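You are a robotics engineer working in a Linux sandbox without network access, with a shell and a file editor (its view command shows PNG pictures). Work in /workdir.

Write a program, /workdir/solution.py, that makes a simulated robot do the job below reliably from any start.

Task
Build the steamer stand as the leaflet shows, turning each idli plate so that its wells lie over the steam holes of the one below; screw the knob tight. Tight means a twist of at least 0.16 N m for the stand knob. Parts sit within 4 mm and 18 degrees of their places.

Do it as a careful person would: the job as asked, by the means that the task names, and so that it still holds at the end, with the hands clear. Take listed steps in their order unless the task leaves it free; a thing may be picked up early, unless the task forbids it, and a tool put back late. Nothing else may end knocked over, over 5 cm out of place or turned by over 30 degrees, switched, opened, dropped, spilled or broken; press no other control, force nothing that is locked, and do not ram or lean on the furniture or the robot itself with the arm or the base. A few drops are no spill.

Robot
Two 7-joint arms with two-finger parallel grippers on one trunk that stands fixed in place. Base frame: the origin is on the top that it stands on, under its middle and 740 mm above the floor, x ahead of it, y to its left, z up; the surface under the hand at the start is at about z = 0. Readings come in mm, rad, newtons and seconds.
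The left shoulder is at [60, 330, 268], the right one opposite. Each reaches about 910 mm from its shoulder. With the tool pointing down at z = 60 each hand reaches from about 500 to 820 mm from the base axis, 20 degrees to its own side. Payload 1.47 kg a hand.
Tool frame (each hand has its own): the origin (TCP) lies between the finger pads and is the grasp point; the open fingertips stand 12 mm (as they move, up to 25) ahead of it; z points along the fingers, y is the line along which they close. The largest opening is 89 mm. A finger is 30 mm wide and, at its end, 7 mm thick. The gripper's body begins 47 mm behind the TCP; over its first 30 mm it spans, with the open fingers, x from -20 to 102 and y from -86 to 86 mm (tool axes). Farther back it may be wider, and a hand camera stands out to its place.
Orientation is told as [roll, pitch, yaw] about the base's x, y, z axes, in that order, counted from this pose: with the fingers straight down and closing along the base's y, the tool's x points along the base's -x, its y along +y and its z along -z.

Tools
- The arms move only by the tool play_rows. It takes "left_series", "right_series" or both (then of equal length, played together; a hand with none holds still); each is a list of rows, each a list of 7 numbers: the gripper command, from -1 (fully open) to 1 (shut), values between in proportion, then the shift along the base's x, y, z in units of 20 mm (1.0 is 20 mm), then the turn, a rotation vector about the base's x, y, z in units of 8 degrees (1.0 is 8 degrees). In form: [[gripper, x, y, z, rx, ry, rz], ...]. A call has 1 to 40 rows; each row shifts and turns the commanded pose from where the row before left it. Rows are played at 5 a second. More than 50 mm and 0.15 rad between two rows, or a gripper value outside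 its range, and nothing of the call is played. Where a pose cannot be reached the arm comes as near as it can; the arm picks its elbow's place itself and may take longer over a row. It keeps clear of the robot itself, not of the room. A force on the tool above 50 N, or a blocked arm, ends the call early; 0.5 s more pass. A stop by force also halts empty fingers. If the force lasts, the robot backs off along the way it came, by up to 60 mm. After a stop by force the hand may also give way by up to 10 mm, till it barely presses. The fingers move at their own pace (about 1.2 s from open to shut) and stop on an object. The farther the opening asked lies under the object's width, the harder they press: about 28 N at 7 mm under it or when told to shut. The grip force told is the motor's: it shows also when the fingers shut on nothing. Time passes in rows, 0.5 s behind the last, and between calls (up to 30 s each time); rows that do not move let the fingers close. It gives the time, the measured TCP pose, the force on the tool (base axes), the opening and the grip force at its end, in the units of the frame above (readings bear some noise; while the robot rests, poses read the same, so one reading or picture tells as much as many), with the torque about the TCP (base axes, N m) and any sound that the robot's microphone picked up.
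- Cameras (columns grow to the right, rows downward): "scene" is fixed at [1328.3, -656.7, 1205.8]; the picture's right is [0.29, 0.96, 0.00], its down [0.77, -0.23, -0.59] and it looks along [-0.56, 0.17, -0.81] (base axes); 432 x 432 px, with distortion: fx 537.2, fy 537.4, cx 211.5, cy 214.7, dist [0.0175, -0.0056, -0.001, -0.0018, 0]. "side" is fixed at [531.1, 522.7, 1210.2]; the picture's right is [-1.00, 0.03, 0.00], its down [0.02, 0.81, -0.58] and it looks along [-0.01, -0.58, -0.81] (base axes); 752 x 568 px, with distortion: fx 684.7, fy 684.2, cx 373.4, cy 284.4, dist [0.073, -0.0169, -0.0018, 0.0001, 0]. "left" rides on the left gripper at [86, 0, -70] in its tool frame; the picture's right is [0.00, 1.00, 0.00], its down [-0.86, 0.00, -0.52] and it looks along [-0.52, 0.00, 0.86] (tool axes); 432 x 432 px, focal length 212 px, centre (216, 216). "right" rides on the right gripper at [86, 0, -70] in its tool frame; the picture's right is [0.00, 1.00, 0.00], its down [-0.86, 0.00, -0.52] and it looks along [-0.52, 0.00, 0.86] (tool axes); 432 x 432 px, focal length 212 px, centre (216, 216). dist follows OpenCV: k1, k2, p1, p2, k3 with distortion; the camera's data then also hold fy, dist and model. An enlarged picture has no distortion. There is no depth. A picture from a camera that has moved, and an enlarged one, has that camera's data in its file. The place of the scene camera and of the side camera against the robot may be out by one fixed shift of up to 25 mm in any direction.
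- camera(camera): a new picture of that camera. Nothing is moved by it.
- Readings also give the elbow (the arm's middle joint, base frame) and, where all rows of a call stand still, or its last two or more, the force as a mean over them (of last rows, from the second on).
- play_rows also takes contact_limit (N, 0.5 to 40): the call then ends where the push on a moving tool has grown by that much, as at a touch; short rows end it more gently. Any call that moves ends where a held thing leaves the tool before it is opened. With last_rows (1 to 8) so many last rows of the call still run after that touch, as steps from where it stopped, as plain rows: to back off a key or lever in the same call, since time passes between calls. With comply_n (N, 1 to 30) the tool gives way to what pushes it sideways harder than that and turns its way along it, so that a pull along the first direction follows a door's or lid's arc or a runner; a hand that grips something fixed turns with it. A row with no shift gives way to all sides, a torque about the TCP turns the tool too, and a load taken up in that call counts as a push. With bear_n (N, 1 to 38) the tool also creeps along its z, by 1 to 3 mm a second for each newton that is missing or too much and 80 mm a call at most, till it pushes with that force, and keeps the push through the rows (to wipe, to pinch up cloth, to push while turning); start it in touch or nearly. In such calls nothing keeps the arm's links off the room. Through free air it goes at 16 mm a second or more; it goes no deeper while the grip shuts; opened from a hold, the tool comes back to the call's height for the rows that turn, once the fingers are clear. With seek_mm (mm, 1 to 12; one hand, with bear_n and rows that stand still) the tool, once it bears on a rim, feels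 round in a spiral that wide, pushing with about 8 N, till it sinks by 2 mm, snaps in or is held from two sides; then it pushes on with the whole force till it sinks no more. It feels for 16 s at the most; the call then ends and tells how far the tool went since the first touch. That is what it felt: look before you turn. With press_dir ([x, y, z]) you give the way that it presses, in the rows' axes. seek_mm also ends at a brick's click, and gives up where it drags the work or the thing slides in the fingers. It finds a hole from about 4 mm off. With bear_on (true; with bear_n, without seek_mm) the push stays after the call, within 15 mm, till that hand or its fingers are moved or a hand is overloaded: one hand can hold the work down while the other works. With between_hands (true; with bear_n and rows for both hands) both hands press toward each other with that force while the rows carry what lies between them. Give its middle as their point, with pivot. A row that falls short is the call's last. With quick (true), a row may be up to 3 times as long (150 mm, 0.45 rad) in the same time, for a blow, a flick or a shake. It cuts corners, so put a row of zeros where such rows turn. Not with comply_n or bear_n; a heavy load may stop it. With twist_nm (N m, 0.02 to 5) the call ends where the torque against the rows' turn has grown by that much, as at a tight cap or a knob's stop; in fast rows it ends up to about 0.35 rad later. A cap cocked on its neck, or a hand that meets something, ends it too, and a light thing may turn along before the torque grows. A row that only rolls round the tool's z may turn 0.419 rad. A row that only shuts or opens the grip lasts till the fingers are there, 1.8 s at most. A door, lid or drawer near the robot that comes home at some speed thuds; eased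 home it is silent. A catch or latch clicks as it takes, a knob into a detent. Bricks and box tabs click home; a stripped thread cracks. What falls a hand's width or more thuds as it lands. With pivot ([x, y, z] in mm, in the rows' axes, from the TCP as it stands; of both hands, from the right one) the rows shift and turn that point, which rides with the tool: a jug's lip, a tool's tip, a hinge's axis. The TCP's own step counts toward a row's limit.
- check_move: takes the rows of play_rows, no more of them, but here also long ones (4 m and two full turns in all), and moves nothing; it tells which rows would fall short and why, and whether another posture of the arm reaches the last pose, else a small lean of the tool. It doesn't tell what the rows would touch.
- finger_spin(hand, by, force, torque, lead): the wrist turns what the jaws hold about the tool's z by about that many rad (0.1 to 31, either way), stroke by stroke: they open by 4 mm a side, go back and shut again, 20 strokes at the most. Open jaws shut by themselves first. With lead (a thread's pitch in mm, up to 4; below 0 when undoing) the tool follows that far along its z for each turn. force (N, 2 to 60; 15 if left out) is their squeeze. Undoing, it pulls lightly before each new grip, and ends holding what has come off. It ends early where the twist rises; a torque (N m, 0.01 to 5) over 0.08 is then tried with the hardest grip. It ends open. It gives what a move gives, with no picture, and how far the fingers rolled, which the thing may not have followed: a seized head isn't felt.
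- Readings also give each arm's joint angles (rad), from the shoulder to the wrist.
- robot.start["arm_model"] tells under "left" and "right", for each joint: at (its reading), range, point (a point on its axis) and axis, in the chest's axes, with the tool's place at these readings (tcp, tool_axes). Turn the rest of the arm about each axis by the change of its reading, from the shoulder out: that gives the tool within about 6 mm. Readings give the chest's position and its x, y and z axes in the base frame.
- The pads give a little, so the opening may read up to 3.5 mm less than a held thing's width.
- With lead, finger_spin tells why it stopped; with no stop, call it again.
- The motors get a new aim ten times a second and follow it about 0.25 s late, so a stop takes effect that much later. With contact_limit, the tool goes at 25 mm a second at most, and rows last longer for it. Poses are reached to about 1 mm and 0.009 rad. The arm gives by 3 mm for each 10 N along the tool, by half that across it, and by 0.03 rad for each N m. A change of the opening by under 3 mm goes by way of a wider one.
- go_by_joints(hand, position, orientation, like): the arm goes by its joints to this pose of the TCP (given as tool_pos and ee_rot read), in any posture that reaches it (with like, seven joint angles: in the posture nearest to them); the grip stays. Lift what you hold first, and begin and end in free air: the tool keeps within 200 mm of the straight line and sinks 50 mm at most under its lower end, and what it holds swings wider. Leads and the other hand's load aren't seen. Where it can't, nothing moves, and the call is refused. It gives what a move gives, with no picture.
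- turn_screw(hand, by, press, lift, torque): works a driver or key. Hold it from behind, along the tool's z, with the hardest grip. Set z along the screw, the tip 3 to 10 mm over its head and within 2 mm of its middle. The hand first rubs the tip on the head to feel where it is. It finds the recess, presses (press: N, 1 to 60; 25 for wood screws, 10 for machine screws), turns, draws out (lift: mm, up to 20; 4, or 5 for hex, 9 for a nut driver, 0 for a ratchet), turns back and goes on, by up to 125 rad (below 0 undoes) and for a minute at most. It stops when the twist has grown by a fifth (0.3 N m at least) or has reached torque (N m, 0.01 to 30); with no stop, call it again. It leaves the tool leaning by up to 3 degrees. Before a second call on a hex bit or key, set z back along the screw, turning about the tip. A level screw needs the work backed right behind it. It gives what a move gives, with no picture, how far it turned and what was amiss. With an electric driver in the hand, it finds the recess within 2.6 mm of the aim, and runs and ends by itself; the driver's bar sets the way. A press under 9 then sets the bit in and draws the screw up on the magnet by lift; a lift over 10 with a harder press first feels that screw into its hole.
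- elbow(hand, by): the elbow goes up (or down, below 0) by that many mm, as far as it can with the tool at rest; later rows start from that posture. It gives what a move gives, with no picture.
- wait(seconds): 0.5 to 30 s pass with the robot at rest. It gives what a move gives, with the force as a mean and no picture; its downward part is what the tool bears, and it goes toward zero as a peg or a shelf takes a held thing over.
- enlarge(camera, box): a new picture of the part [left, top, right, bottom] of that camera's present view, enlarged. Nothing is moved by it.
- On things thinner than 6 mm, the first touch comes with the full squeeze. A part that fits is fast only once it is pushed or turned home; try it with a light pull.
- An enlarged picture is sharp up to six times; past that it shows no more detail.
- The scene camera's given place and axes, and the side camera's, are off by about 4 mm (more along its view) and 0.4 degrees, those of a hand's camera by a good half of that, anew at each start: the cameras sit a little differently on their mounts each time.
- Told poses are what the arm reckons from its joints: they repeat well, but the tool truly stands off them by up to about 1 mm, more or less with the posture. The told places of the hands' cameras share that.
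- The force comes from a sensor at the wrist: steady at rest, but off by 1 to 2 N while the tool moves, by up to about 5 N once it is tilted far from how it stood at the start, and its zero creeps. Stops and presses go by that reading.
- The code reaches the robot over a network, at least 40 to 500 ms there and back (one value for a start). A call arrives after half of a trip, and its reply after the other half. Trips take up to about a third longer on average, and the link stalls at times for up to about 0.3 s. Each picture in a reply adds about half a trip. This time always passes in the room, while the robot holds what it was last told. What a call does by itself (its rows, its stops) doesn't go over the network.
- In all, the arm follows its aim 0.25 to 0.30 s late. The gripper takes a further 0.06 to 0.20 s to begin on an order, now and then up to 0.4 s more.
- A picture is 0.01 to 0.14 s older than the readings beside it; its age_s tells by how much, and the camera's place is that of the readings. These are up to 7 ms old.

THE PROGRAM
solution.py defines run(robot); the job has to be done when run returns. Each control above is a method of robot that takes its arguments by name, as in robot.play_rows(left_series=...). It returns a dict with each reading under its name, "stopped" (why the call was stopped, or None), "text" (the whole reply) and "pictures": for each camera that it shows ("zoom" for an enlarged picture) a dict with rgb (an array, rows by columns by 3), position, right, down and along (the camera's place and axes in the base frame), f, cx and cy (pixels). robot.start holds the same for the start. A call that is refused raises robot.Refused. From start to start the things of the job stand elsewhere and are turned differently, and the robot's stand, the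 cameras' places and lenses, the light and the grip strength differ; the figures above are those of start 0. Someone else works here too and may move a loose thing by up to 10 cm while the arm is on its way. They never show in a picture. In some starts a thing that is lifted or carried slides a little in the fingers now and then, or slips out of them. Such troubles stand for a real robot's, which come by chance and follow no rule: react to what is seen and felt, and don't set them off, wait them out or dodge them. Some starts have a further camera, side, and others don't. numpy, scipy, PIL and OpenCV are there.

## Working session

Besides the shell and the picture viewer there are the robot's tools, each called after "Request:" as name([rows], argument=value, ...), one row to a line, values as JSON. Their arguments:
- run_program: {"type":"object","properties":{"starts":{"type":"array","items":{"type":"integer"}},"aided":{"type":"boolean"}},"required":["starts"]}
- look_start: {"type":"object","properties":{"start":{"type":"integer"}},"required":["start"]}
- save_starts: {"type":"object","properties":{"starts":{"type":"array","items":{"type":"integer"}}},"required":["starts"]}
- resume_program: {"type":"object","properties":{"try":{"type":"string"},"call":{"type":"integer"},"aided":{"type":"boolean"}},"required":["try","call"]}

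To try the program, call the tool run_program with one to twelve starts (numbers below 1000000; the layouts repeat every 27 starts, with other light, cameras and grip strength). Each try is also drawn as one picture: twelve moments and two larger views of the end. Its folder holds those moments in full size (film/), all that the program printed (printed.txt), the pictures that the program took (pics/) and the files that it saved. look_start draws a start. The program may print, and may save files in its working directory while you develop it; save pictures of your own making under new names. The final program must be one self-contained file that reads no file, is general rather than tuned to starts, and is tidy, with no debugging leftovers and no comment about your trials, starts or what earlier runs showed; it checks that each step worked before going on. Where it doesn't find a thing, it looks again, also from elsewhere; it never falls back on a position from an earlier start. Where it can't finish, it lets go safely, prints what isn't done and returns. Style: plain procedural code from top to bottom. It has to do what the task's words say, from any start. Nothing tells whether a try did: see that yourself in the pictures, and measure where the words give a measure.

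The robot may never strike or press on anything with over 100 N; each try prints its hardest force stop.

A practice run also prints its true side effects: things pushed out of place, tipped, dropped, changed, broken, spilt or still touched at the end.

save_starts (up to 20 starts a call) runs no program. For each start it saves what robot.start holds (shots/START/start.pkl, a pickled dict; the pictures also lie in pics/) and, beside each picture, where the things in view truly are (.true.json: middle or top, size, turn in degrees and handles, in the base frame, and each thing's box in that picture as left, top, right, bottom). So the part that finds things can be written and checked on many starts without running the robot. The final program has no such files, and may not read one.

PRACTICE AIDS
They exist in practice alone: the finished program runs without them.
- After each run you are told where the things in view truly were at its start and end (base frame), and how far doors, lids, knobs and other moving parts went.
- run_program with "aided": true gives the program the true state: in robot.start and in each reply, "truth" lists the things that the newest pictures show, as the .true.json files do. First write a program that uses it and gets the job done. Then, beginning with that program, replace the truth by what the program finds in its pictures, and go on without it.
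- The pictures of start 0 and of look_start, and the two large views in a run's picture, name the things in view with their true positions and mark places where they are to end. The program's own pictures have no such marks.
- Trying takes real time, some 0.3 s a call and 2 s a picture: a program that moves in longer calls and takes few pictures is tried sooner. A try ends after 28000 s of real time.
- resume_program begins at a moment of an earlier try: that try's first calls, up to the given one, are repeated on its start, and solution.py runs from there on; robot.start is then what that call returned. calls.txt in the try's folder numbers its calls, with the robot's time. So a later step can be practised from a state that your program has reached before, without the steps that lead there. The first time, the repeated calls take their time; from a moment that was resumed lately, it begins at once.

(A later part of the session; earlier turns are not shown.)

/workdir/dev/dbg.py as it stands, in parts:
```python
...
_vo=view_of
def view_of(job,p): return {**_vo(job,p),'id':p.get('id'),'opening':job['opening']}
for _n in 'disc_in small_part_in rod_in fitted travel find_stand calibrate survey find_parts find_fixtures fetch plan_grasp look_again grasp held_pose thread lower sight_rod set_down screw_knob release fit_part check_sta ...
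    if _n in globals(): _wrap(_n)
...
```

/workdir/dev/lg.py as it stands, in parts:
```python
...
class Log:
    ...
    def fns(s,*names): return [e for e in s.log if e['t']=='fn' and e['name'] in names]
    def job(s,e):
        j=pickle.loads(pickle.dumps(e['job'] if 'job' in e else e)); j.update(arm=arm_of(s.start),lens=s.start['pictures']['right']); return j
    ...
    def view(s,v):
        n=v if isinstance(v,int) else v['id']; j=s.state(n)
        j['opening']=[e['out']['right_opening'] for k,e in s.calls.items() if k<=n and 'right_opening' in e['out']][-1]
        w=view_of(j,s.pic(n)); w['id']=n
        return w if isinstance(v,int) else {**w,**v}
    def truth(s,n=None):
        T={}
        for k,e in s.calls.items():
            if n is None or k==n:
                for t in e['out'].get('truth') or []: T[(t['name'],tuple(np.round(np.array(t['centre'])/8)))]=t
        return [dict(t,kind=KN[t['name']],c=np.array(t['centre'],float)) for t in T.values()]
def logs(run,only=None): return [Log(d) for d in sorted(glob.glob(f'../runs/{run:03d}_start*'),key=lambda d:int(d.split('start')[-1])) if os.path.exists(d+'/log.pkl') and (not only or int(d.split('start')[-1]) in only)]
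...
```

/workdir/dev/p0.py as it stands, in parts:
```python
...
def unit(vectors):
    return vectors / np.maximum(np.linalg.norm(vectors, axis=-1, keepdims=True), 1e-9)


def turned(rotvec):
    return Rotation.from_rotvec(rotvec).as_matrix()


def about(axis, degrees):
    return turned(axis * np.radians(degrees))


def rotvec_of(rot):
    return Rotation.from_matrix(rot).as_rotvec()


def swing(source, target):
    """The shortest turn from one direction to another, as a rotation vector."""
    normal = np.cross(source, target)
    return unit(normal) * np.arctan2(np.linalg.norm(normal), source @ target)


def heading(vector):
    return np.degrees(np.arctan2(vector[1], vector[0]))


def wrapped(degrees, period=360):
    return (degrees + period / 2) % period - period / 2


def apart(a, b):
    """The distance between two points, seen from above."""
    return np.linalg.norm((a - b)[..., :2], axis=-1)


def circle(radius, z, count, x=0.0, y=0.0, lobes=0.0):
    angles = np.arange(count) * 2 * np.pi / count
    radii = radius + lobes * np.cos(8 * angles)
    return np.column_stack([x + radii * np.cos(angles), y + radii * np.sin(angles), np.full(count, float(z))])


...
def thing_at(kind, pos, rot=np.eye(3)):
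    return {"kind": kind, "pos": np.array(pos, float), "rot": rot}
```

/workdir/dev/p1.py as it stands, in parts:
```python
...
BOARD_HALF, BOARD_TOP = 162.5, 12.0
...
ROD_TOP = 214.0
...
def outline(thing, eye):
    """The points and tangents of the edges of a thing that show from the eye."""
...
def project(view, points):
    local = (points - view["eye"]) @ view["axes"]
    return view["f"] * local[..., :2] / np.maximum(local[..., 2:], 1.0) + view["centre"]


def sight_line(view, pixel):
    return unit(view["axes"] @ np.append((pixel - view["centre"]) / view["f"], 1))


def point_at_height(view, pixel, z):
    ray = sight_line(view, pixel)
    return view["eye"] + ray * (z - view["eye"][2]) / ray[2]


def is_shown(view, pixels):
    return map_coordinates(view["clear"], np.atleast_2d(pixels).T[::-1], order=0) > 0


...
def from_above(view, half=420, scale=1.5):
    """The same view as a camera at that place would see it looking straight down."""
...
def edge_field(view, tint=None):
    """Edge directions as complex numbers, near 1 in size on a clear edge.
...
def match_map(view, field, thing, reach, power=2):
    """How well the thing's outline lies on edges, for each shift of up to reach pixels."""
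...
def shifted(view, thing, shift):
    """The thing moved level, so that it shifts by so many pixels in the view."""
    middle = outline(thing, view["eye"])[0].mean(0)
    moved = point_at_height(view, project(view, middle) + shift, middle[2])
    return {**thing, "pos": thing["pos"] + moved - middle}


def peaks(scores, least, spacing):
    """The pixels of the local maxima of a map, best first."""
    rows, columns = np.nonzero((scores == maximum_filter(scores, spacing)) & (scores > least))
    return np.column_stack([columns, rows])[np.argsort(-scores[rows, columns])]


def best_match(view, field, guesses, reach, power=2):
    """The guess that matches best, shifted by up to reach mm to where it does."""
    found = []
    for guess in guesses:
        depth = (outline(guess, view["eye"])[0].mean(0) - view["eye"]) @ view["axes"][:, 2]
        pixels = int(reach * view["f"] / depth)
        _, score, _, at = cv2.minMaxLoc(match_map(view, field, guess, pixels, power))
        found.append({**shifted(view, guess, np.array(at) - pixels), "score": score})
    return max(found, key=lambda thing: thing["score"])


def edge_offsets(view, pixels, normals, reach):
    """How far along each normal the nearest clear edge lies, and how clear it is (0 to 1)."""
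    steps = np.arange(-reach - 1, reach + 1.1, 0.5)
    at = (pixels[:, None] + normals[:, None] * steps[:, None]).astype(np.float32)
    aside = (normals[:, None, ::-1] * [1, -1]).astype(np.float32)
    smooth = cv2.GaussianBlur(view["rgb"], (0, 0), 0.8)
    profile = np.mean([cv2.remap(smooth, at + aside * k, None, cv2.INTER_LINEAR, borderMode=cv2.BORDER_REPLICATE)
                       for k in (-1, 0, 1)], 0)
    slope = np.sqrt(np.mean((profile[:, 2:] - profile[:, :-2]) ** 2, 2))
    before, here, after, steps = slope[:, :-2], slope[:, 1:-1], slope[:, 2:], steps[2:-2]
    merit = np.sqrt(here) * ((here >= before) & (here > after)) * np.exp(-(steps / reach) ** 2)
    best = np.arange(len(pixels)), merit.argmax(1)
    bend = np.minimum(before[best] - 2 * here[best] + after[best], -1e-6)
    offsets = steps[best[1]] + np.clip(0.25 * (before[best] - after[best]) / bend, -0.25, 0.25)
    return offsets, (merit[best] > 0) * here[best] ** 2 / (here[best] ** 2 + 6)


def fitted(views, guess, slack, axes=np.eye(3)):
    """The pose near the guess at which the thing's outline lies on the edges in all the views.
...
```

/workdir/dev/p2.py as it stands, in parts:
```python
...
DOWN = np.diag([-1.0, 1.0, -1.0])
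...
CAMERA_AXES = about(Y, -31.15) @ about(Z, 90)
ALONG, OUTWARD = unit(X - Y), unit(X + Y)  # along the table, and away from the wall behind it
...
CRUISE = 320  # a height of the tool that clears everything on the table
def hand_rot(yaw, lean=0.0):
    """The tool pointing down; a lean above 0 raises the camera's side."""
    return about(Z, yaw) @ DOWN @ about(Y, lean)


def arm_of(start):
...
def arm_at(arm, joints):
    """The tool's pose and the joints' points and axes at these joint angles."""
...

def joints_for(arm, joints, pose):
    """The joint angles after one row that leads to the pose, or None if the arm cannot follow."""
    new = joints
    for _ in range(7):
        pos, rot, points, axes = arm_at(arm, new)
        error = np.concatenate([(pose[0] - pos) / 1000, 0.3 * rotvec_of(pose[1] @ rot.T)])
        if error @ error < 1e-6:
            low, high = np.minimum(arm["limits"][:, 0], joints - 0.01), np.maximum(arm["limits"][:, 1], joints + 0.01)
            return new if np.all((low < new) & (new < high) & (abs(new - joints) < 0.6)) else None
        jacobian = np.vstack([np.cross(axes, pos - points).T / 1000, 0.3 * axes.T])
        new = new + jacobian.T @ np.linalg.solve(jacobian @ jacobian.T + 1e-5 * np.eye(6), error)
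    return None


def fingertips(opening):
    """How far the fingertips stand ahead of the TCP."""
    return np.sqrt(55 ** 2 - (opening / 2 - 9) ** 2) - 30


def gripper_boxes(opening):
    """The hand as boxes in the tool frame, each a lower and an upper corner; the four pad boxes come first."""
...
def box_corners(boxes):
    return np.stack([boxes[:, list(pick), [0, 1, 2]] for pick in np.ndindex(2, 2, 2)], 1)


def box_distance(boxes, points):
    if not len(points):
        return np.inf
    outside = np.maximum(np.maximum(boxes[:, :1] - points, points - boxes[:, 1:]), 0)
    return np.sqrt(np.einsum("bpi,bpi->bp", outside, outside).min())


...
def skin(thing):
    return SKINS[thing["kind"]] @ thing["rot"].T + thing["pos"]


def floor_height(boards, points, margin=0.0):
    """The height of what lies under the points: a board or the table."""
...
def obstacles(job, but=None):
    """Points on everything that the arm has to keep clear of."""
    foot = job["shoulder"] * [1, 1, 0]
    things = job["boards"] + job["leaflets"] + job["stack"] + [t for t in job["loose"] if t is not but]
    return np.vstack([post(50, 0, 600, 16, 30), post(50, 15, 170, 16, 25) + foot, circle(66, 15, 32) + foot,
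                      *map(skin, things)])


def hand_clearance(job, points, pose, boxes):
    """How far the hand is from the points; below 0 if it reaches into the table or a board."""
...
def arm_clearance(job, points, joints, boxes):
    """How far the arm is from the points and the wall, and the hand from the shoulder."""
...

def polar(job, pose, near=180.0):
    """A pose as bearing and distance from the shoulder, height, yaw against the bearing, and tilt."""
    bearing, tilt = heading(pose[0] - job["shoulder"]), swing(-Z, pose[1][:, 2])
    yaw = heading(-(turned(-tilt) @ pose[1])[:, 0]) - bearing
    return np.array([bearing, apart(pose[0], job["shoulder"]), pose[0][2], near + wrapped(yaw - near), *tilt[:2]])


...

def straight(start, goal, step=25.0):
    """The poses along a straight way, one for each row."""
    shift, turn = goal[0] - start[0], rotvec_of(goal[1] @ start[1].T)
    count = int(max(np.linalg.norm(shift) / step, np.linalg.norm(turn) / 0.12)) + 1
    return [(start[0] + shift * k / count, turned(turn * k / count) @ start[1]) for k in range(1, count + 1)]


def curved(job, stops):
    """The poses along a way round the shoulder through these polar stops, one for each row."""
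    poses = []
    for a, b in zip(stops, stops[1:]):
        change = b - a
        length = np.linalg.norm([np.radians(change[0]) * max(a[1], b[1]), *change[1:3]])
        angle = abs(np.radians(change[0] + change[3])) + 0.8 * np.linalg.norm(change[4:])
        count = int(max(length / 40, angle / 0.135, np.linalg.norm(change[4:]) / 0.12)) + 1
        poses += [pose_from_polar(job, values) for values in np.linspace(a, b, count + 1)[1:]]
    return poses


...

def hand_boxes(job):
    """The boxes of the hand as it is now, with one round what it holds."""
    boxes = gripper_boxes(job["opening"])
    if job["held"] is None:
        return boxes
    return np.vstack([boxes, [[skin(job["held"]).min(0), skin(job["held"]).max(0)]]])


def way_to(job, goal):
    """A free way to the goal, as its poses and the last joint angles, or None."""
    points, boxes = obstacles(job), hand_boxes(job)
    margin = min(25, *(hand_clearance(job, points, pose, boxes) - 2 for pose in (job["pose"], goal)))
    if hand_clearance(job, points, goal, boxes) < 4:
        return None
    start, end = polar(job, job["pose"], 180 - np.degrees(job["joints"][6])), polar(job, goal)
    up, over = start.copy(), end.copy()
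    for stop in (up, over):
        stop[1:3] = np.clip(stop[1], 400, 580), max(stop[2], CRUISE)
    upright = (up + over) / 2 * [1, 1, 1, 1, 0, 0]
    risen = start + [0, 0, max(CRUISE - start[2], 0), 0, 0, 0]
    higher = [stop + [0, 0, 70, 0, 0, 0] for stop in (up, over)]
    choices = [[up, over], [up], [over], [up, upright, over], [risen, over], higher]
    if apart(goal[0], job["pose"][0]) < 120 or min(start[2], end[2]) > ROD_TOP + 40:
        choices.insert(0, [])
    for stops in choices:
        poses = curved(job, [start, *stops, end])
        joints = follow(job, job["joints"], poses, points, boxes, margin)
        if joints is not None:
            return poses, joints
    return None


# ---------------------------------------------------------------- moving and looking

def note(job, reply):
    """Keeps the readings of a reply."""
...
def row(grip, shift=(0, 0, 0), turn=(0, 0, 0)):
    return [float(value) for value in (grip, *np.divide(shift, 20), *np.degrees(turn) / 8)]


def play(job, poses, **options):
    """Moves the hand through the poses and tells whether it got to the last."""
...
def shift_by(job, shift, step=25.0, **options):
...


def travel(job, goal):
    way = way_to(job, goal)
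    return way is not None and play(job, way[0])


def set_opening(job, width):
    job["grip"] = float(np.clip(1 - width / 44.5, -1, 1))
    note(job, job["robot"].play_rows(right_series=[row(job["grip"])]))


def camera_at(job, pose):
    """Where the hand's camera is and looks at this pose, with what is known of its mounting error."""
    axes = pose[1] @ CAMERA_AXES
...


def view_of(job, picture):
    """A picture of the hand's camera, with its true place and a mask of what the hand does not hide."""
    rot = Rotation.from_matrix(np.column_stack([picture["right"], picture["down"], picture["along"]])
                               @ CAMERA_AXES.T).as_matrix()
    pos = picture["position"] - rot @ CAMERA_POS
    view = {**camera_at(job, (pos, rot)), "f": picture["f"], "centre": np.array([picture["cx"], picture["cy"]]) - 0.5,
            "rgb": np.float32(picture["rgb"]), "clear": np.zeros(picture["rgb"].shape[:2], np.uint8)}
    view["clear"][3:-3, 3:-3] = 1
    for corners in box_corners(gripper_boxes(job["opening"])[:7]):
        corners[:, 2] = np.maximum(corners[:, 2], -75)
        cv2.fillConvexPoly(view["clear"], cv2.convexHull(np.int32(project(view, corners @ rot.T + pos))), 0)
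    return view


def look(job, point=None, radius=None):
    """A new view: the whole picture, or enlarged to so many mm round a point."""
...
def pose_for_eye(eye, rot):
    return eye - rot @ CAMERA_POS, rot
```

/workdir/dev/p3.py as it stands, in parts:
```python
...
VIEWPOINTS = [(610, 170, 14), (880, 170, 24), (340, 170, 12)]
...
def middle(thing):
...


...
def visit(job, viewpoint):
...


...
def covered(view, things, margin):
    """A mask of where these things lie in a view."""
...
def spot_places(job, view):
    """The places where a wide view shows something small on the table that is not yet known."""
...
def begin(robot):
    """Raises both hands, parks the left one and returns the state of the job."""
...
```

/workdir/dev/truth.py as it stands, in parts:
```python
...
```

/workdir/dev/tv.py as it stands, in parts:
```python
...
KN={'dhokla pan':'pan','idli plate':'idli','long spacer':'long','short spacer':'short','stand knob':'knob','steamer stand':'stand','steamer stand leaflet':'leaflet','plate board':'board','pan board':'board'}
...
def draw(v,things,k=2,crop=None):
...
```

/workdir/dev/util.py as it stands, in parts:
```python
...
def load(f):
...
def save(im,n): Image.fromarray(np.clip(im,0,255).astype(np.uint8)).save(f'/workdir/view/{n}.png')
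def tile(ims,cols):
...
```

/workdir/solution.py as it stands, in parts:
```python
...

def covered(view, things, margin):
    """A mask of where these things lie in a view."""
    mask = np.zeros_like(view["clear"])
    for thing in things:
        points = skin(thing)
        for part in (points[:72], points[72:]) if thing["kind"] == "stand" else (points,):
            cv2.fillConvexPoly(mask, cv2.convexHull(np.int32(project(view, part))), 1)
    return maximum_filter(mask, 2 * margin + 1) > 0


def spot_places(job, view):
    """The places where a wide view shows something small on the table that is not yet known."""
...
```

View /workdir/view/a.png

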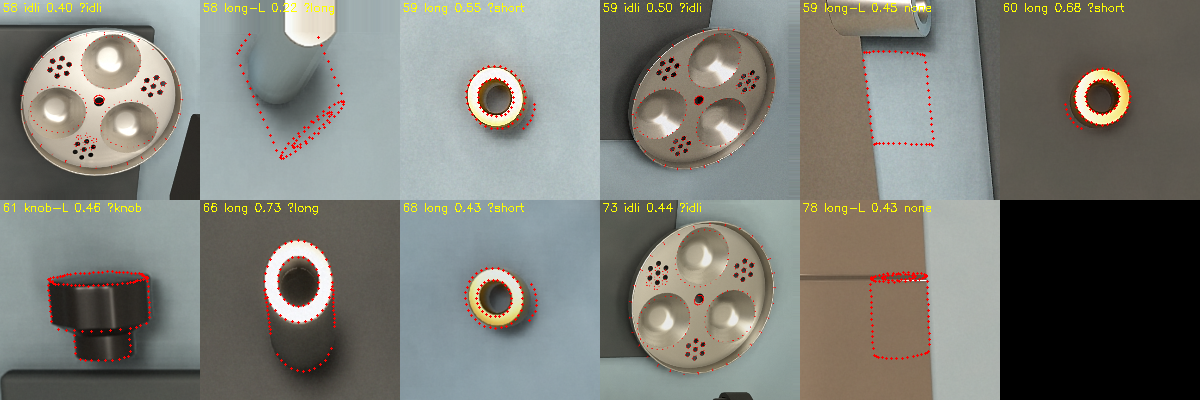

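```bash
cd /workdir/dev && cat > t8.py <<'E'
from lg import *
from truth import truth
L=logs(9,[61])[0]
for n in (1,8,9,10,11,12): 
    o=L.calls[n]['out']; print(n,L.calls[n]['name'],o.get('stopped'),o.get('right_tool_pos'),o.get('right_joint angles'))
e=L.fns('calibrate')[0]; print(e['job']['stack'],e['job']['leaflets'],e['job']['boards'])
ims=[]
for s,c in ((58,[553,-151,8]),(66,[417,-415,13]),(75,[629,-194,13])):
    L=logs(9,[s])[0]
    for e in L.fns('find_parts'):
        v=L.view(e['args'][1]); j=L.job(e); im=draw(v,j['leaflets']+j['stack']+j['loose'],1)
        for p in spot_places(j,v): cv2.circle(im,tuple(project(v,p).astype(int).tolist()),2,(0,255,0),-1)
        ims.append(cv2.resize(cv2.getRectSubPix(im,(130,100),tuple(project(v,np.array(c,float)))),None,fx=3,fy=3))
save(tile(ims,3),'a')
R={}
for L in logs(9):
    T=[dict(t,kind=KN[t['name']],c=np.array(t['centre'],float)) for t in truth(int(L.name)%27)]
    for e in L.fns('small_part_in'):
        r=e['out']; t=min(T,key=lambda t:apart(t['c'],middle(r)))
        if apart(t['c'],middle(r))<9 and r['score']>.4:
            v=L.view(e['args'][0]); px=v['rgb'][covered(v,[r],0)&(v['clear']>0)]
            y=(px[:,:2].mean(1)-px[:,2])/(px.max(1)+40); R.setdefault(t['kind'],[]).append([np.percentile(y,85),np.median(px.mean(1))/np.median(v['rgb'].mean(2)),np.percentile(px.mean(1),90)])
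for k in R: a=np.sort(np.array(R[k]),0); print(k,a[:3].T,a[-3:].T)
E
python t8.py
```

```text
1 play_rows None [438.6, -466.7, 350.0] [-1.014, -0.311, 0.559, 1.955, 0.162, 1.454, 1.449]
8 play_rows None [505.5, -264.8, 352.0] [-1.71, 0.407, 2.185, 1.92, -0.576, 1.421, 1.363]
9 camera None None None
10 enlarge None None None
11 play_rows None [540.2, -426.4, 326.7] [-1.285, 0.705, 1.688, 1.567, -0.801, 1.794, -0.627]
12 enlarge None None None
[{'kind': 'stand', 'pos': array([ 454.89, -426.5 ,    0.  ]), 'rot': array([[1., 0., 0.],
       [0., 1., 0.],
       [0., 0., 1.]])}] [{'kind': 'leaflet', 'pos': array([ 331.36, -518.64,   -0.  ]), 'rot': array([[ 0.75, -0.66,  0.  ],
       [ 0.66,  0.75,  0.  ],
       [ 0.  ,  0.  ,  1.  ]]), 'score': 0.7449573278427124}] [{'kind': 'board', 'pos': array([ 337.15, -158.61,    0.  ]), 'rot': array([[ 0.69, -0.72,  0.  ],
       [ 0.72,  0.69,  0.  ],
       [ 0.  ,  0.  ,  1.  ]]), 'score': 0.4306589365005493}, {'kind': 'board', 'pos': array([ 707.98, -552.18,    0.  ]), 'rot': array([[ 0.69, -0.72,  0.  ],
       [ 0.72,  0.69,  0.  ],
       [ 0.  ,  0.  ,  1.  ]]), 'score': 0.38531169295310974}]
knob [[ 0.03  0.06  0.07]
 [ 0.29  0.37  0.37]
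 [51.63 59.67 98.33]] [[  0.11   0.11   0.11]
 [  0.9    1.     1.15]
 [149.33 165.33 184.33]]
long [[  0.01   0.03   0.03]
 [  0.39   0.68   0.71]
 [118.33 133.   143.67]] [[  0.15   0.15   0.15]
 [  1.4    1.58   1.59]
 [255.   255.   255.  ]]
short [[ 0.31  0.36  0.42]
 [ 0.47  0.52  0.52]
 [81.33 84.   97.2 ]] [[  0.5    0.5    0.5 ]
 [  0.8    0.9    1.44]
 [231.   238.33 248.33]]
```

View /workdir/view/a.png

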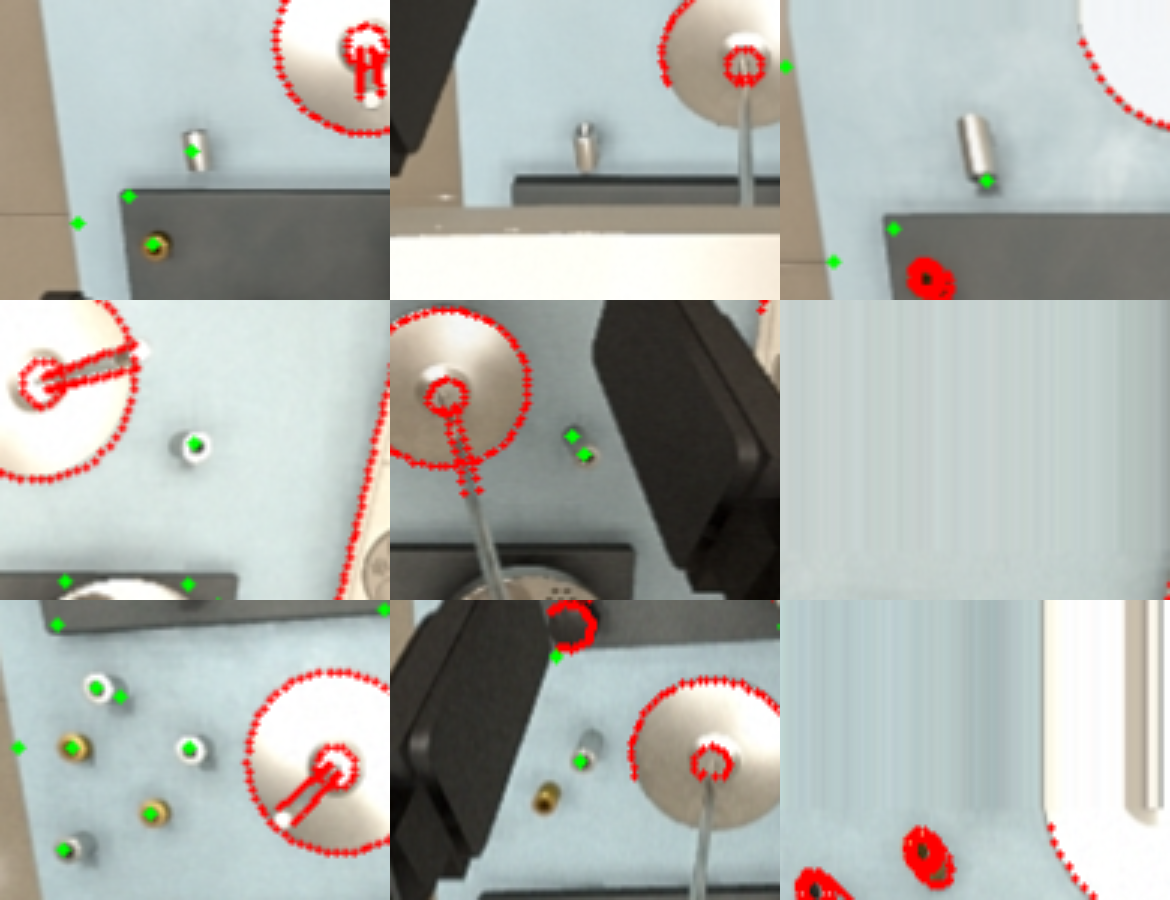

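```bash
cd /workdir/dev && cat > t8.py <<'E'
from lg import *
for L in logs(9,[61,60,56,75]):
    out=[]
    for n,e in L.calls.items():
        o=e['out']
        if e['name']=='play_rows':
            q=np.array(o['right_joint angles']); _,_,P,A=arm_at(arm_of(L.start),q); side=unit(np.cross(Z,P[4]-P[0]))
            out.append((round(180-np.degrees(q[6])),round((P[3]-P[0])@side)))
    print(L.name,out)
E
python t8.py
cat > e7.py <<'E'

def run(robot):
    job = begin(robot); _ST['job']=job
    def show(t,r): note(job,r); print(t,r['clock'],r['right_joint angles'],r['right_elbow'],r['stopped'])
    visit(job,VIEWPOINTS[0]); show('wait',robot.wait(seconds=.5))
    show('elbow',robot.elbow(hand='right',by=200))
    for q in ([.9,-.3,0,2.2,0,1.2,1.5],[-.4,.7,0,1.2,0,1.2,-1.5],[-.4,.6,0,1.2,0,1.3,-1.5],[0,0.1,.3,1.8,.3,1.3,2.8],[0,0.1,.3,1.8,.3,1.3,-2.8]):
        p,R,_,_=arm_at(job['arm'],np.array(q))
        r=robot.go_by_joints(hand='right',position=p.tolist(),orientation=Rotation.from_matrix(R@DOWN).as_euler('xyz').tolist(),like=q); show('gbj',r); print(p.round(),(job['pose'][0]-p).round(1),np.degrees(rotvec_of(job['pose'][1]@R.T)).round(2))
    print(r['text'][:200])
E
cat p0.py p1.py p2.py p3.py e7.py dbg.py > ../solution.py
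```

```text
56 [(102, 44), (107, 158), (125, -60), (133, 87), (133, 86), (153, 33), (99, 39), (189, 113), (288, 5), (239, -20), (170, -7), (120, 15), (136, -9), (92, 73)]
60 [(104, 34), (109, 164), (125, -64), (135, 98), (134, 95), (134, -66), (82, -47), (186, 79), (277, -49), (163, -32), (123, 33), (133, -22), (97, 104)]
61 [(97, 52), (113, 180), (156, 80), (102, -98), (102, -97), (216, -140), (147, -132), (105, -79), (70, -64)]
75 [(91, 70), (105, 149), (127, -50), (131, 76), (130, 72), (148, 8), (93, 10), (187, 91), (286, -2), (238, -24), (169, -12), (120, 16), (136, -5), (91, 69)]
```

Request:
run_program(starts=[61], aided=true)

```text
start 61: the program ran to its end; ended at 29 s after 9 calls; force stops 0; side effects: none; picture: runs/010_start61/film.png
truly, at the start (base frame, mm): steamer stand middle [455.0, -425.0, 107.0], turned -49.0 degrees; dhokla pan middle [863.0, -591.0, 23.0], turned 147.0 degrees; short spacer middle [773.0, -400.0, 19.0], turned -171.0 degrees; dhokla pan middle [729.0, -734.0, 23.0], turned -141.0 degrees; long spacer middle [712.0, -466.0, 25.0], turned 123.0 degrees; idli plate middle [585.0, -543.0, 24.0], turned 140.0 degrees; long spacer middle [627.0, -310.0, 13.0], turned 136.0 degrees; idli plate middle [343.0, -279.0, 24.0], turned -175.0 degrees; long spacer middle [610.0, -338.0, 13.0], turned 48.0 degrees; idli plate middle [223.0, -159.0, 24.0], turned -130.0 degrees; long spacer middle [612.0, -230.0, 13.0], turned 51.0 degrees; idli plate middle [368.0, -18.0, 24.0], turned 29.0 degrees; short spacer middle [694.0, -248.0, 7.0], turned -46.0 degrees; stand knob middle [561.0, -201.0, 17.0], turned 46.0 degrees; steamer stand leaflet middle [259.0, -580.0, 133.0], turned 131.0 degrees; plate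 board middle [343.0, -159.0, 6.0], turned 135.0 degrees
truly, at the end (base frame, mm): steamer stand middle [455.0, -425.0, 107.0], turned -49.0 degrees; dhokla pan middle [863.0, -591.0, 23.0], turned 147.0 degrees; short spacer middle [773.0, -400.0, 19.0], turned -171.0 degrees; dhokla pan middle [729.0, -734.0, 23.0], turned -141.0 degrees; long spacer middle [712.0, -466.0, 25.0], turned 123.0 degrees; idli plate middle [585.0, -543.0, 24.0], turned 140.0 degrees; long spacer middle [627.0, -310.0, 13.0], turned 136.0 degrees; idli plate middle [343.0, -279.0, 24.0], turned -175.0 degrees; long spacer middle [610.0, -338.0, 13.0], turned 48.0 degrees; idli plate middle [223.0, -159.0, 24.0], turned -130.0 degrees; long spacer middle [612.0, -230.0, 13.0], turned 51.0 degrees; idli plate middle [368.0, -18.0, 24.0], turned 29.0 degrees; short spacer middle [694.0, -248.0, 7.0], turned -46.0 degrees; stand knob middle [561.0, -201.0, 17.0], turned 46.0 degrees; plate board middle [343.0, -159.0, 6.0], turned 135.0 degrees
wait 7.7 [-0.696, -0.328, 0.803, 1.962, 0.049, 1.253, 0.874] [38.2, -262.9, 557.0] None
elbow 8.8 [-0.454, -0.269, 0.611, 1.962, -0.045, 1.253, 0.951] [41.0, -286.9, 562.0] None
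gbj 11.0 [0.867, -0.302, 0.031, 2.201, 0.007, 1.199, 1.492] [35.2, -357.0, 563.3] None
[308. -17. 283.] [-0.5  0.2  0.1] [-0.02 -0.27  0.07]
gbj 15.1 [-0.414, 0.702, 0.024, 1.197, -0.019, 1.203, -1.494] [270.0, -421.1, 457.9] None
[ 672. -589.  178.] [-0.   0.6 -0.1] [-0.05  0.13  0.25]
gbj 16.0 [-0.415, 0.6, 0.026, 1.201, -0.019, 1.299, -1.494] [252.0, -412.9, 480.0] None
[ 655. -581.  234.] [-0.   0.3 -0.9] [-0.16  0.06  0.25]
gbj 21.6 [0.112, 0.098, 0.185, 1.799, 0.312, 1.304, 2.791] [138.1, -311.9, 554.9] None
[ 515. -123.  279.] [-0.3  0.5  0.2] [0.03 0.   0.  ]
gbj 28.6 [-0.075, 0.105, 0.38, 1.798, 0.286, 1.299, -2.794] [139.9, -317.1, 554.1] None
[ 515. -123.  279.] [ 0.2 -0.6  0.5] [-0.18 -0.07  0.18]
clock: 28.6
left_tool_pos: [380.1, 380.3, 340.0]
left_ee_rot: [0.0, 0.0, 0.597]
left_force: [0.4, -0.1, 0.0]
left_ft_torque: [0.01, 0.06, -0.01]
left_opening: 89.0
left_grasp_force: 0.0
left_joint ang
clock 28.6 calls 9 cpu 1
```

```bash
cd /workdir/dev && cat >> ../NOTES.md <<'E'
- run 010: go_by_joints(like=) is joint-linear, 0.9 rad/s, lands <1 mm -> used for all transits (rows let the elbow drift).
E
python - <<'E'
s=open('p1.py').read()
s=s.replace('''    """The thing moved level, so that it shifts by so many pixels in the view."""
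    middle = outline(thing, view["eye"])[0].mean(0)
    moved = point_at_height(view, project(view, middle) + shift, middle[2])
    return {**thing, "pos": thing["pos"] + moved - middle}
''','''    """The thing moved so that it shifts by so many pixels in the view: level, unless seen from the side."""
    sight = outline(thing, view["eye"])[0].mean(0) - view["eye"]
    ray = sight_line(view, project(view, view["eye"] + sight) + shift)
    normal = Z if abs(unit(sight)[2]) > 0.45 else sight
    return {**thing, "pos": thing["pos"] + ray * (sight @ normal) / (ray @ normal) - sight}
''')
a=s.index('def best_match'); b=s.index('def edge_offsets')
s=s[:a]+'''def matches(view, field, guesses, reach, power=2):
    """The guesses, each shifted by up to reach mm to where it matches best, the best of them first."""
    found = []
    for guess in guesses:
        depth = (outline(guess, view["eye"])[0].mean(0) - view["eye"]) @ view["axes"][:, 2]
        pixels = int(reach * view["f"] / max(depth, 60))
        _, score, _, at = cv2.minMaxLoc(match_map(view, field, guess, pixels, power))
        found.append({**shifted(view, guess, np.array(at) - pixels), "score": score})
    return sorted(found, key=lambda thing: -thing["score"])


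def best(things):
    return max(things, key=lambda thing: thing["score"])


'''+s[b:]
s=s.replace('''    best = np.arange(len(pixels)), merit.argmax(1)
    bend = np.minimum(before[best] - 2 * here[best] + after[best], -1e-6)
    offsets = steps[best[1]] + np.clip(0.25 * (before[best] - after[best]) / bend, -0.25, 0.25)
    return offsets, (merit[best] > 0) * here[best] ** 2 / (here[best] ** 2 + 6)''','''    peak = np.arange(len(pixels)), merit.argmax(1)
    bend = np.minimum(before[peak] - 2 * here[peak] + after[peak], -1e-6)
    offsets = steps[peak[1]] + np.clip(0.25 * (before[peak] - after[peak]) / bend, -0.25, 0.25)
    return offsets, (merit[peak] > 0) * here[peak] ** 2 / (here[peak] ** 2 + 6)''')
open('p1.py','w').write(s)

s=open('p2.py').read()
a=s.index('def joints_for'); b=s.index('def fingertips')
s=s[:a]+'''def joints_for(arm, joints, pose, moving=np.ones(7)):
    """The joint angles near these that give the pose by the moving joints, or None."""
    for _ in range(20):
        pos, rot, points, axes = arm_at(arm, joints)
        error = np.concatenate([(pose[0] - pos) / 1000, 0.3 * rotvec_of(pose[1] @ rot.T)])
        if error @ error < 1e-7:
            return joints
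        jacobian = np.vstack([np.cross(axes, pos - points).T / 1000, 0.3 * axes.T]) * moving
        step = jacobian.T @ np.linalg.solve(jacobian @ jacobian.T + 1e-5 * np.eye(6), error)
        joints = joints + step * min(1, 0.5 / abs(step).max())
    return None


def in_range(arm, joints):
    return joints is not None and np.all((arm["limits"][:, 0] < joints) & (joints < arm["limits"][:, 1]))


def posture(job, pose, swivel=0.0):
    """The joint angles for a pose with the elbow up and the upper arm turned by swivel, or None."""
    bearing = heading(pose[0] - 247 * pose[1][:, 2] - job["shoulder"])
    roll = np.radians(wrapped(bearing - heading(turned(swing(pose[1][:, 2], -Z)) @ pose[1][:, 0])))
    joints = joints_for(job["arm"], np.array([np.radians(bearing) - swivel, 0.2, swivel, 1.7, 0, 1.24, roll]),
                        pose, np.arange(7) != 2)
    if joints is not None:
        joints[6] = wrapped(joints[6], 2 * np.pi)
    return joints if in_range(job["arm"], joints) else None


'''+s[b:]
a=s.index('def polar'); b=s.index('def straight')
s=s[:a]+s[b:]
a=s.index('def curved'); b=s.index('def hand_boxes')
s=s[:a]+'''def is_clear(job, joints, pose, points, boxes, margin):
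    return hand_clearance(job, points, pose, boxes) >= margin and arm_clearance(job, points, joints, boxes) >= 10


def can_follow(job, joints, poses, points, boxes, margin):
    """Whether rows through these poses are within reach and clear of the points."""
    for pose in poses:
        before, joints = joints, joints_for(job["arm"], joints, pose)
        if not (in_range(job["arm"], joints) and abs(joints - before).max() < 0.5 and
                is_clear(job, joints, pose, points, boxes, margin)):
            return False
    return True


'''+s[b:]
a=s.index('def way_to'); b=s.index('# ---------------------------------------------------------------- moving and looking')
s=s[:a]+'''def within_ring(job, pos, inner, outer):
    """The nearest place whose distance from the shoulder, seen from above, lies between the two."""
    distance = apart(pos, job["shoulder"])
    return pos + unit((pos - job["shoulder"]) * [1, 1, 0]) * (np.clip(distance, inner, outer) - distance)


def way_to(job, goal, joints):
    """The stops (a pose and its joint angles) of a free way to the goal, straight in the joints, or None."""
    points, boxes = obstacles(job), hand_boxes(job)
    if not is_clear(job, joints, goal, points, boxes, 6):
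        return None
    margin = min(25, *(hand_clearance(job, points, pose, boxes) - 5 for pose in (job["pose"], goal)))

    def above(pose, height):
        pose = within_ring(job, np.append(pose[0][:2], max(pose[0][2], height)), 380, 570), pose[1]
        if posture(job, pose) is None:
            pose = pose[0], turned(swing(pose[1][:, 2], -Z)) @ pose[1]
        return pose, posture(job, pose)

    def is_free(a, b):
        count = int((abs(b - a) / [0.05, 0.05, 0.05, 0.06, 0.1, 0.1, 0.2]).max()) + 2
        return all(is_clear(job, angles, arm_at(job["arm"], angles)[:2], points, boxes, margin)
                   for angles in np.linspace(a, b, count + 1)[1:-1])

    up, over, high_up, high_over = (above(pose, z) for z in (CRUISE, CRUISE + 80) for pose in (job["pose"], goal))
    for stops in ([], [up], [over], [up, over], [high_up], [high_over], [high_up, high_over]):
        track = [job["joints"], *(stop[1] for stop in stops), joints]
        if all(angles is not None for angles in track) and all(map(is_free, track, track[1:])):
            return [*stops, (goal, joints)]
    return None


def way_down(job, hover, poses, points, boxes, margin):
    """A way to the hovering pose, in a posture from which rows can go on through the poses, or None."""
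    for swivel in (0.0, 0.7, -0.7):
        joints = posture(job, hover, swivel)
        if joints is not None and can_follow(job, joints, poses, points, boxes, margin):
            way = way_to(job, hover, joints)
            if way:
                return way
    return None


'''+s[b:]
a=s.index('def travel'); b=s.index('def set_opening')
s=s[:a]+'''def go(job, way):
    """Moves the arm along a way and tells whether it got to its end."""
    for (pos, rot), joints in way:
        try:
            reply = job["robot"].go_by_joints(hand="right", position=pos.tolist(), like=joints.tolist(),
                                              orientation=Rotation.from_matrix(rot @ DOWN).as_euler("xyz").tolist())
        except job["robot"].Refused:
            return False
        if note(job, reply)["stopped"] or np.linalg.norm(job["pose"][0] - pos) > 6:
            return False
    return True


def travel(job, goal):
    way = way_down(job, goal, [], None, None, 0)
    return way is not None and go(job, way)


'''+s[b:]
s=s.replace('''        cv2.fillConvexPoly(view["clear"], cv2.convexHull(np.int32(project(view, corners @ rot.T + pos))), 0)
    return view
''','''        cv2.fillConvexPoly(view["clear"], cv2.convexHull(np.int32(project(view, corners @ rot.T + pos))), 0)
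    if job["held"] is not None:
        view["clear"][covered(view, [from_tool(view["pose"], job["held"])], 4)] = 0
    return view
''')
s=s.replace('''def view_of(''','''def covered(view, things, margin):
    """A mask of where these things lie in a view."""
    mask = np.zeros_like(view["clear"])
    for thing in things:
        points = skin(thing)
        for part in (points[:72], points[72:]) if thing["kind"] == "stand" else (points,):
            cv2.fillConvexPoly(mask, cv2.convexHull(np.int32(project(view, part))), 1)
    return maximum_filter(mask, 2 * margin + 1) > 0


def view_of(''')
open('p2.py','w').write(s)

s=open('p0.py').read()
s+='''
def to_tool(pose, thing):
    return {**thing, "pos": (thing["pos"] - pose[0]) @ pose[1], "rot": pose[1].T @ thing["rot"]}


def from_tool(pose, thing):
    return {**thing, "pos": pose[1] @ thing["pos"] + pose[0], "rot": pose[1] @ thing["rot"]}


def pose_that_puts(held, pos, rot):
    """The pose of the tool at which a thing, given in the tool's frame, stands so."""
    tool = rot @ held["rot"].T
    return pos - tool @ held["pos"], tool

'''
open('p0.py','w').write(s)
E
cat > p3.py <<'E'

# ---------------------------------------------------------------- finding the things on the table

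ORDER = ["stand", "pan", "short", "pan"] + ["long", "idli"] * 4 + ["short", "knob"]  # as on the leaflet
DISCS, SPACERS = ("pan", "idli"), ("long", "short")
LENGTH = {"stand": 13.0, "pan": 22.0, "idli": 1.3, "long": 26.0, "short": 14.0, "knob": 26.0}  # from seat to seat
RADIUS = {"stand": 62.0, "pan": 70.0, "idli": 70.0, "long": 8.6, "short": 8.6, "knob": 16.3}
RIM_HEIGHT = {"pan": 21.2, "idli": 9.4}
TILTS = [np.eye(3)] + [about(about(Z, angle) @ X, 10) for angle in range(0, 360, 30)]
# Places of the camera that together show the table: along it, outward and the tool's lean.
VIEWPOINTS = [(610, 170, 14), (340, 170, 12), (880, 170, 24)]
OTHER_VIEWPOINTS = [(940, 60, 28), (750, 290, 20), (720, 20, 14), (470, 40, 14), (480, 290, 14), (230, 300, 12)]


def middle(thing):
    return thing["pos"] + thing["rot"][:, 2] * LENGTH[thing["kind"]] / 2


def is_lying(thing):
    return abs(thing["rot"][2, 2]) < 0.6


def visit(job, viewpoint):
    along, outward, lean = viewpoint
    return travel(job, pose_for_eye(along * ALONG + outward * OUTWARD + 440 * Z, hand_rot(135, lean)))


def ring_places(view, kind, z):
    """The places where a wide view shows a ring of this kind at this height, clearest first."""
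    level = from_above(view)
    ring, reach = thing_at(kind, [*view["eye"][:2], z]), len(level["rgb"]) // 2
    scores = match_map(level, edge_field(level), ring, reach)
    return [shifted(level, ring, pixel - reach)["pos"] for pixel in peaks(scores, 0.33, 41)]


def spot_places(job, view):
    """The places where a wide view shows something small on the table that is not yet known."""
    level = from_above(view)
    ground = np.float32(cv2.medianBlur(np.uint8(level["rgb"]), 41))
    contrast = np.linalg.norm(np.log((cv2.GaussianBlur(level["rgb"], (0, 0), 1) + 15) / (ground + 15)), axis=2)
    unknown = ~covered(level, job["leaflets"] + job["stack"] + job["loose"], 2) & (level["clear"] > 0)
    contrast = cv2.GaussianBlur(contrast * unknown, (0, 0), 3.5)
    table = maximum_filter(ground[..., 1:].mean(2) > ground[..., 0], 25) | covered(level, job["boards"], 8)
    return [point_at_height(level, pixel, 22) for pixel in peaks(contrast, 0.1, 13) if table[pixel[1], pixel[0]]]


def disc_in(view, near, reach, kinds=DISCS):
    """The pan or plate that best explains the view, with the middle of its rim near a place."""
    field, found = edge_field(view), []
    for kind in kinds:
        yaws, turns = (range(0, 120, 5), (-4, 0, 4)) if kind == "idli" else ([0], [0])
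        level = matches(view, field, [thing_at(kind, near - RIM_HEIGHT[kind] * Z, about(Z, yaw)) for yaw in yaws], reach)[0]
        guesses = [thing_at(kind, level["pos"] - drop * Z, tilt @ level["rot"] @ about(Z, turn))
                   for tilt in TILTS for drop in (0, 7) for turn in turns]
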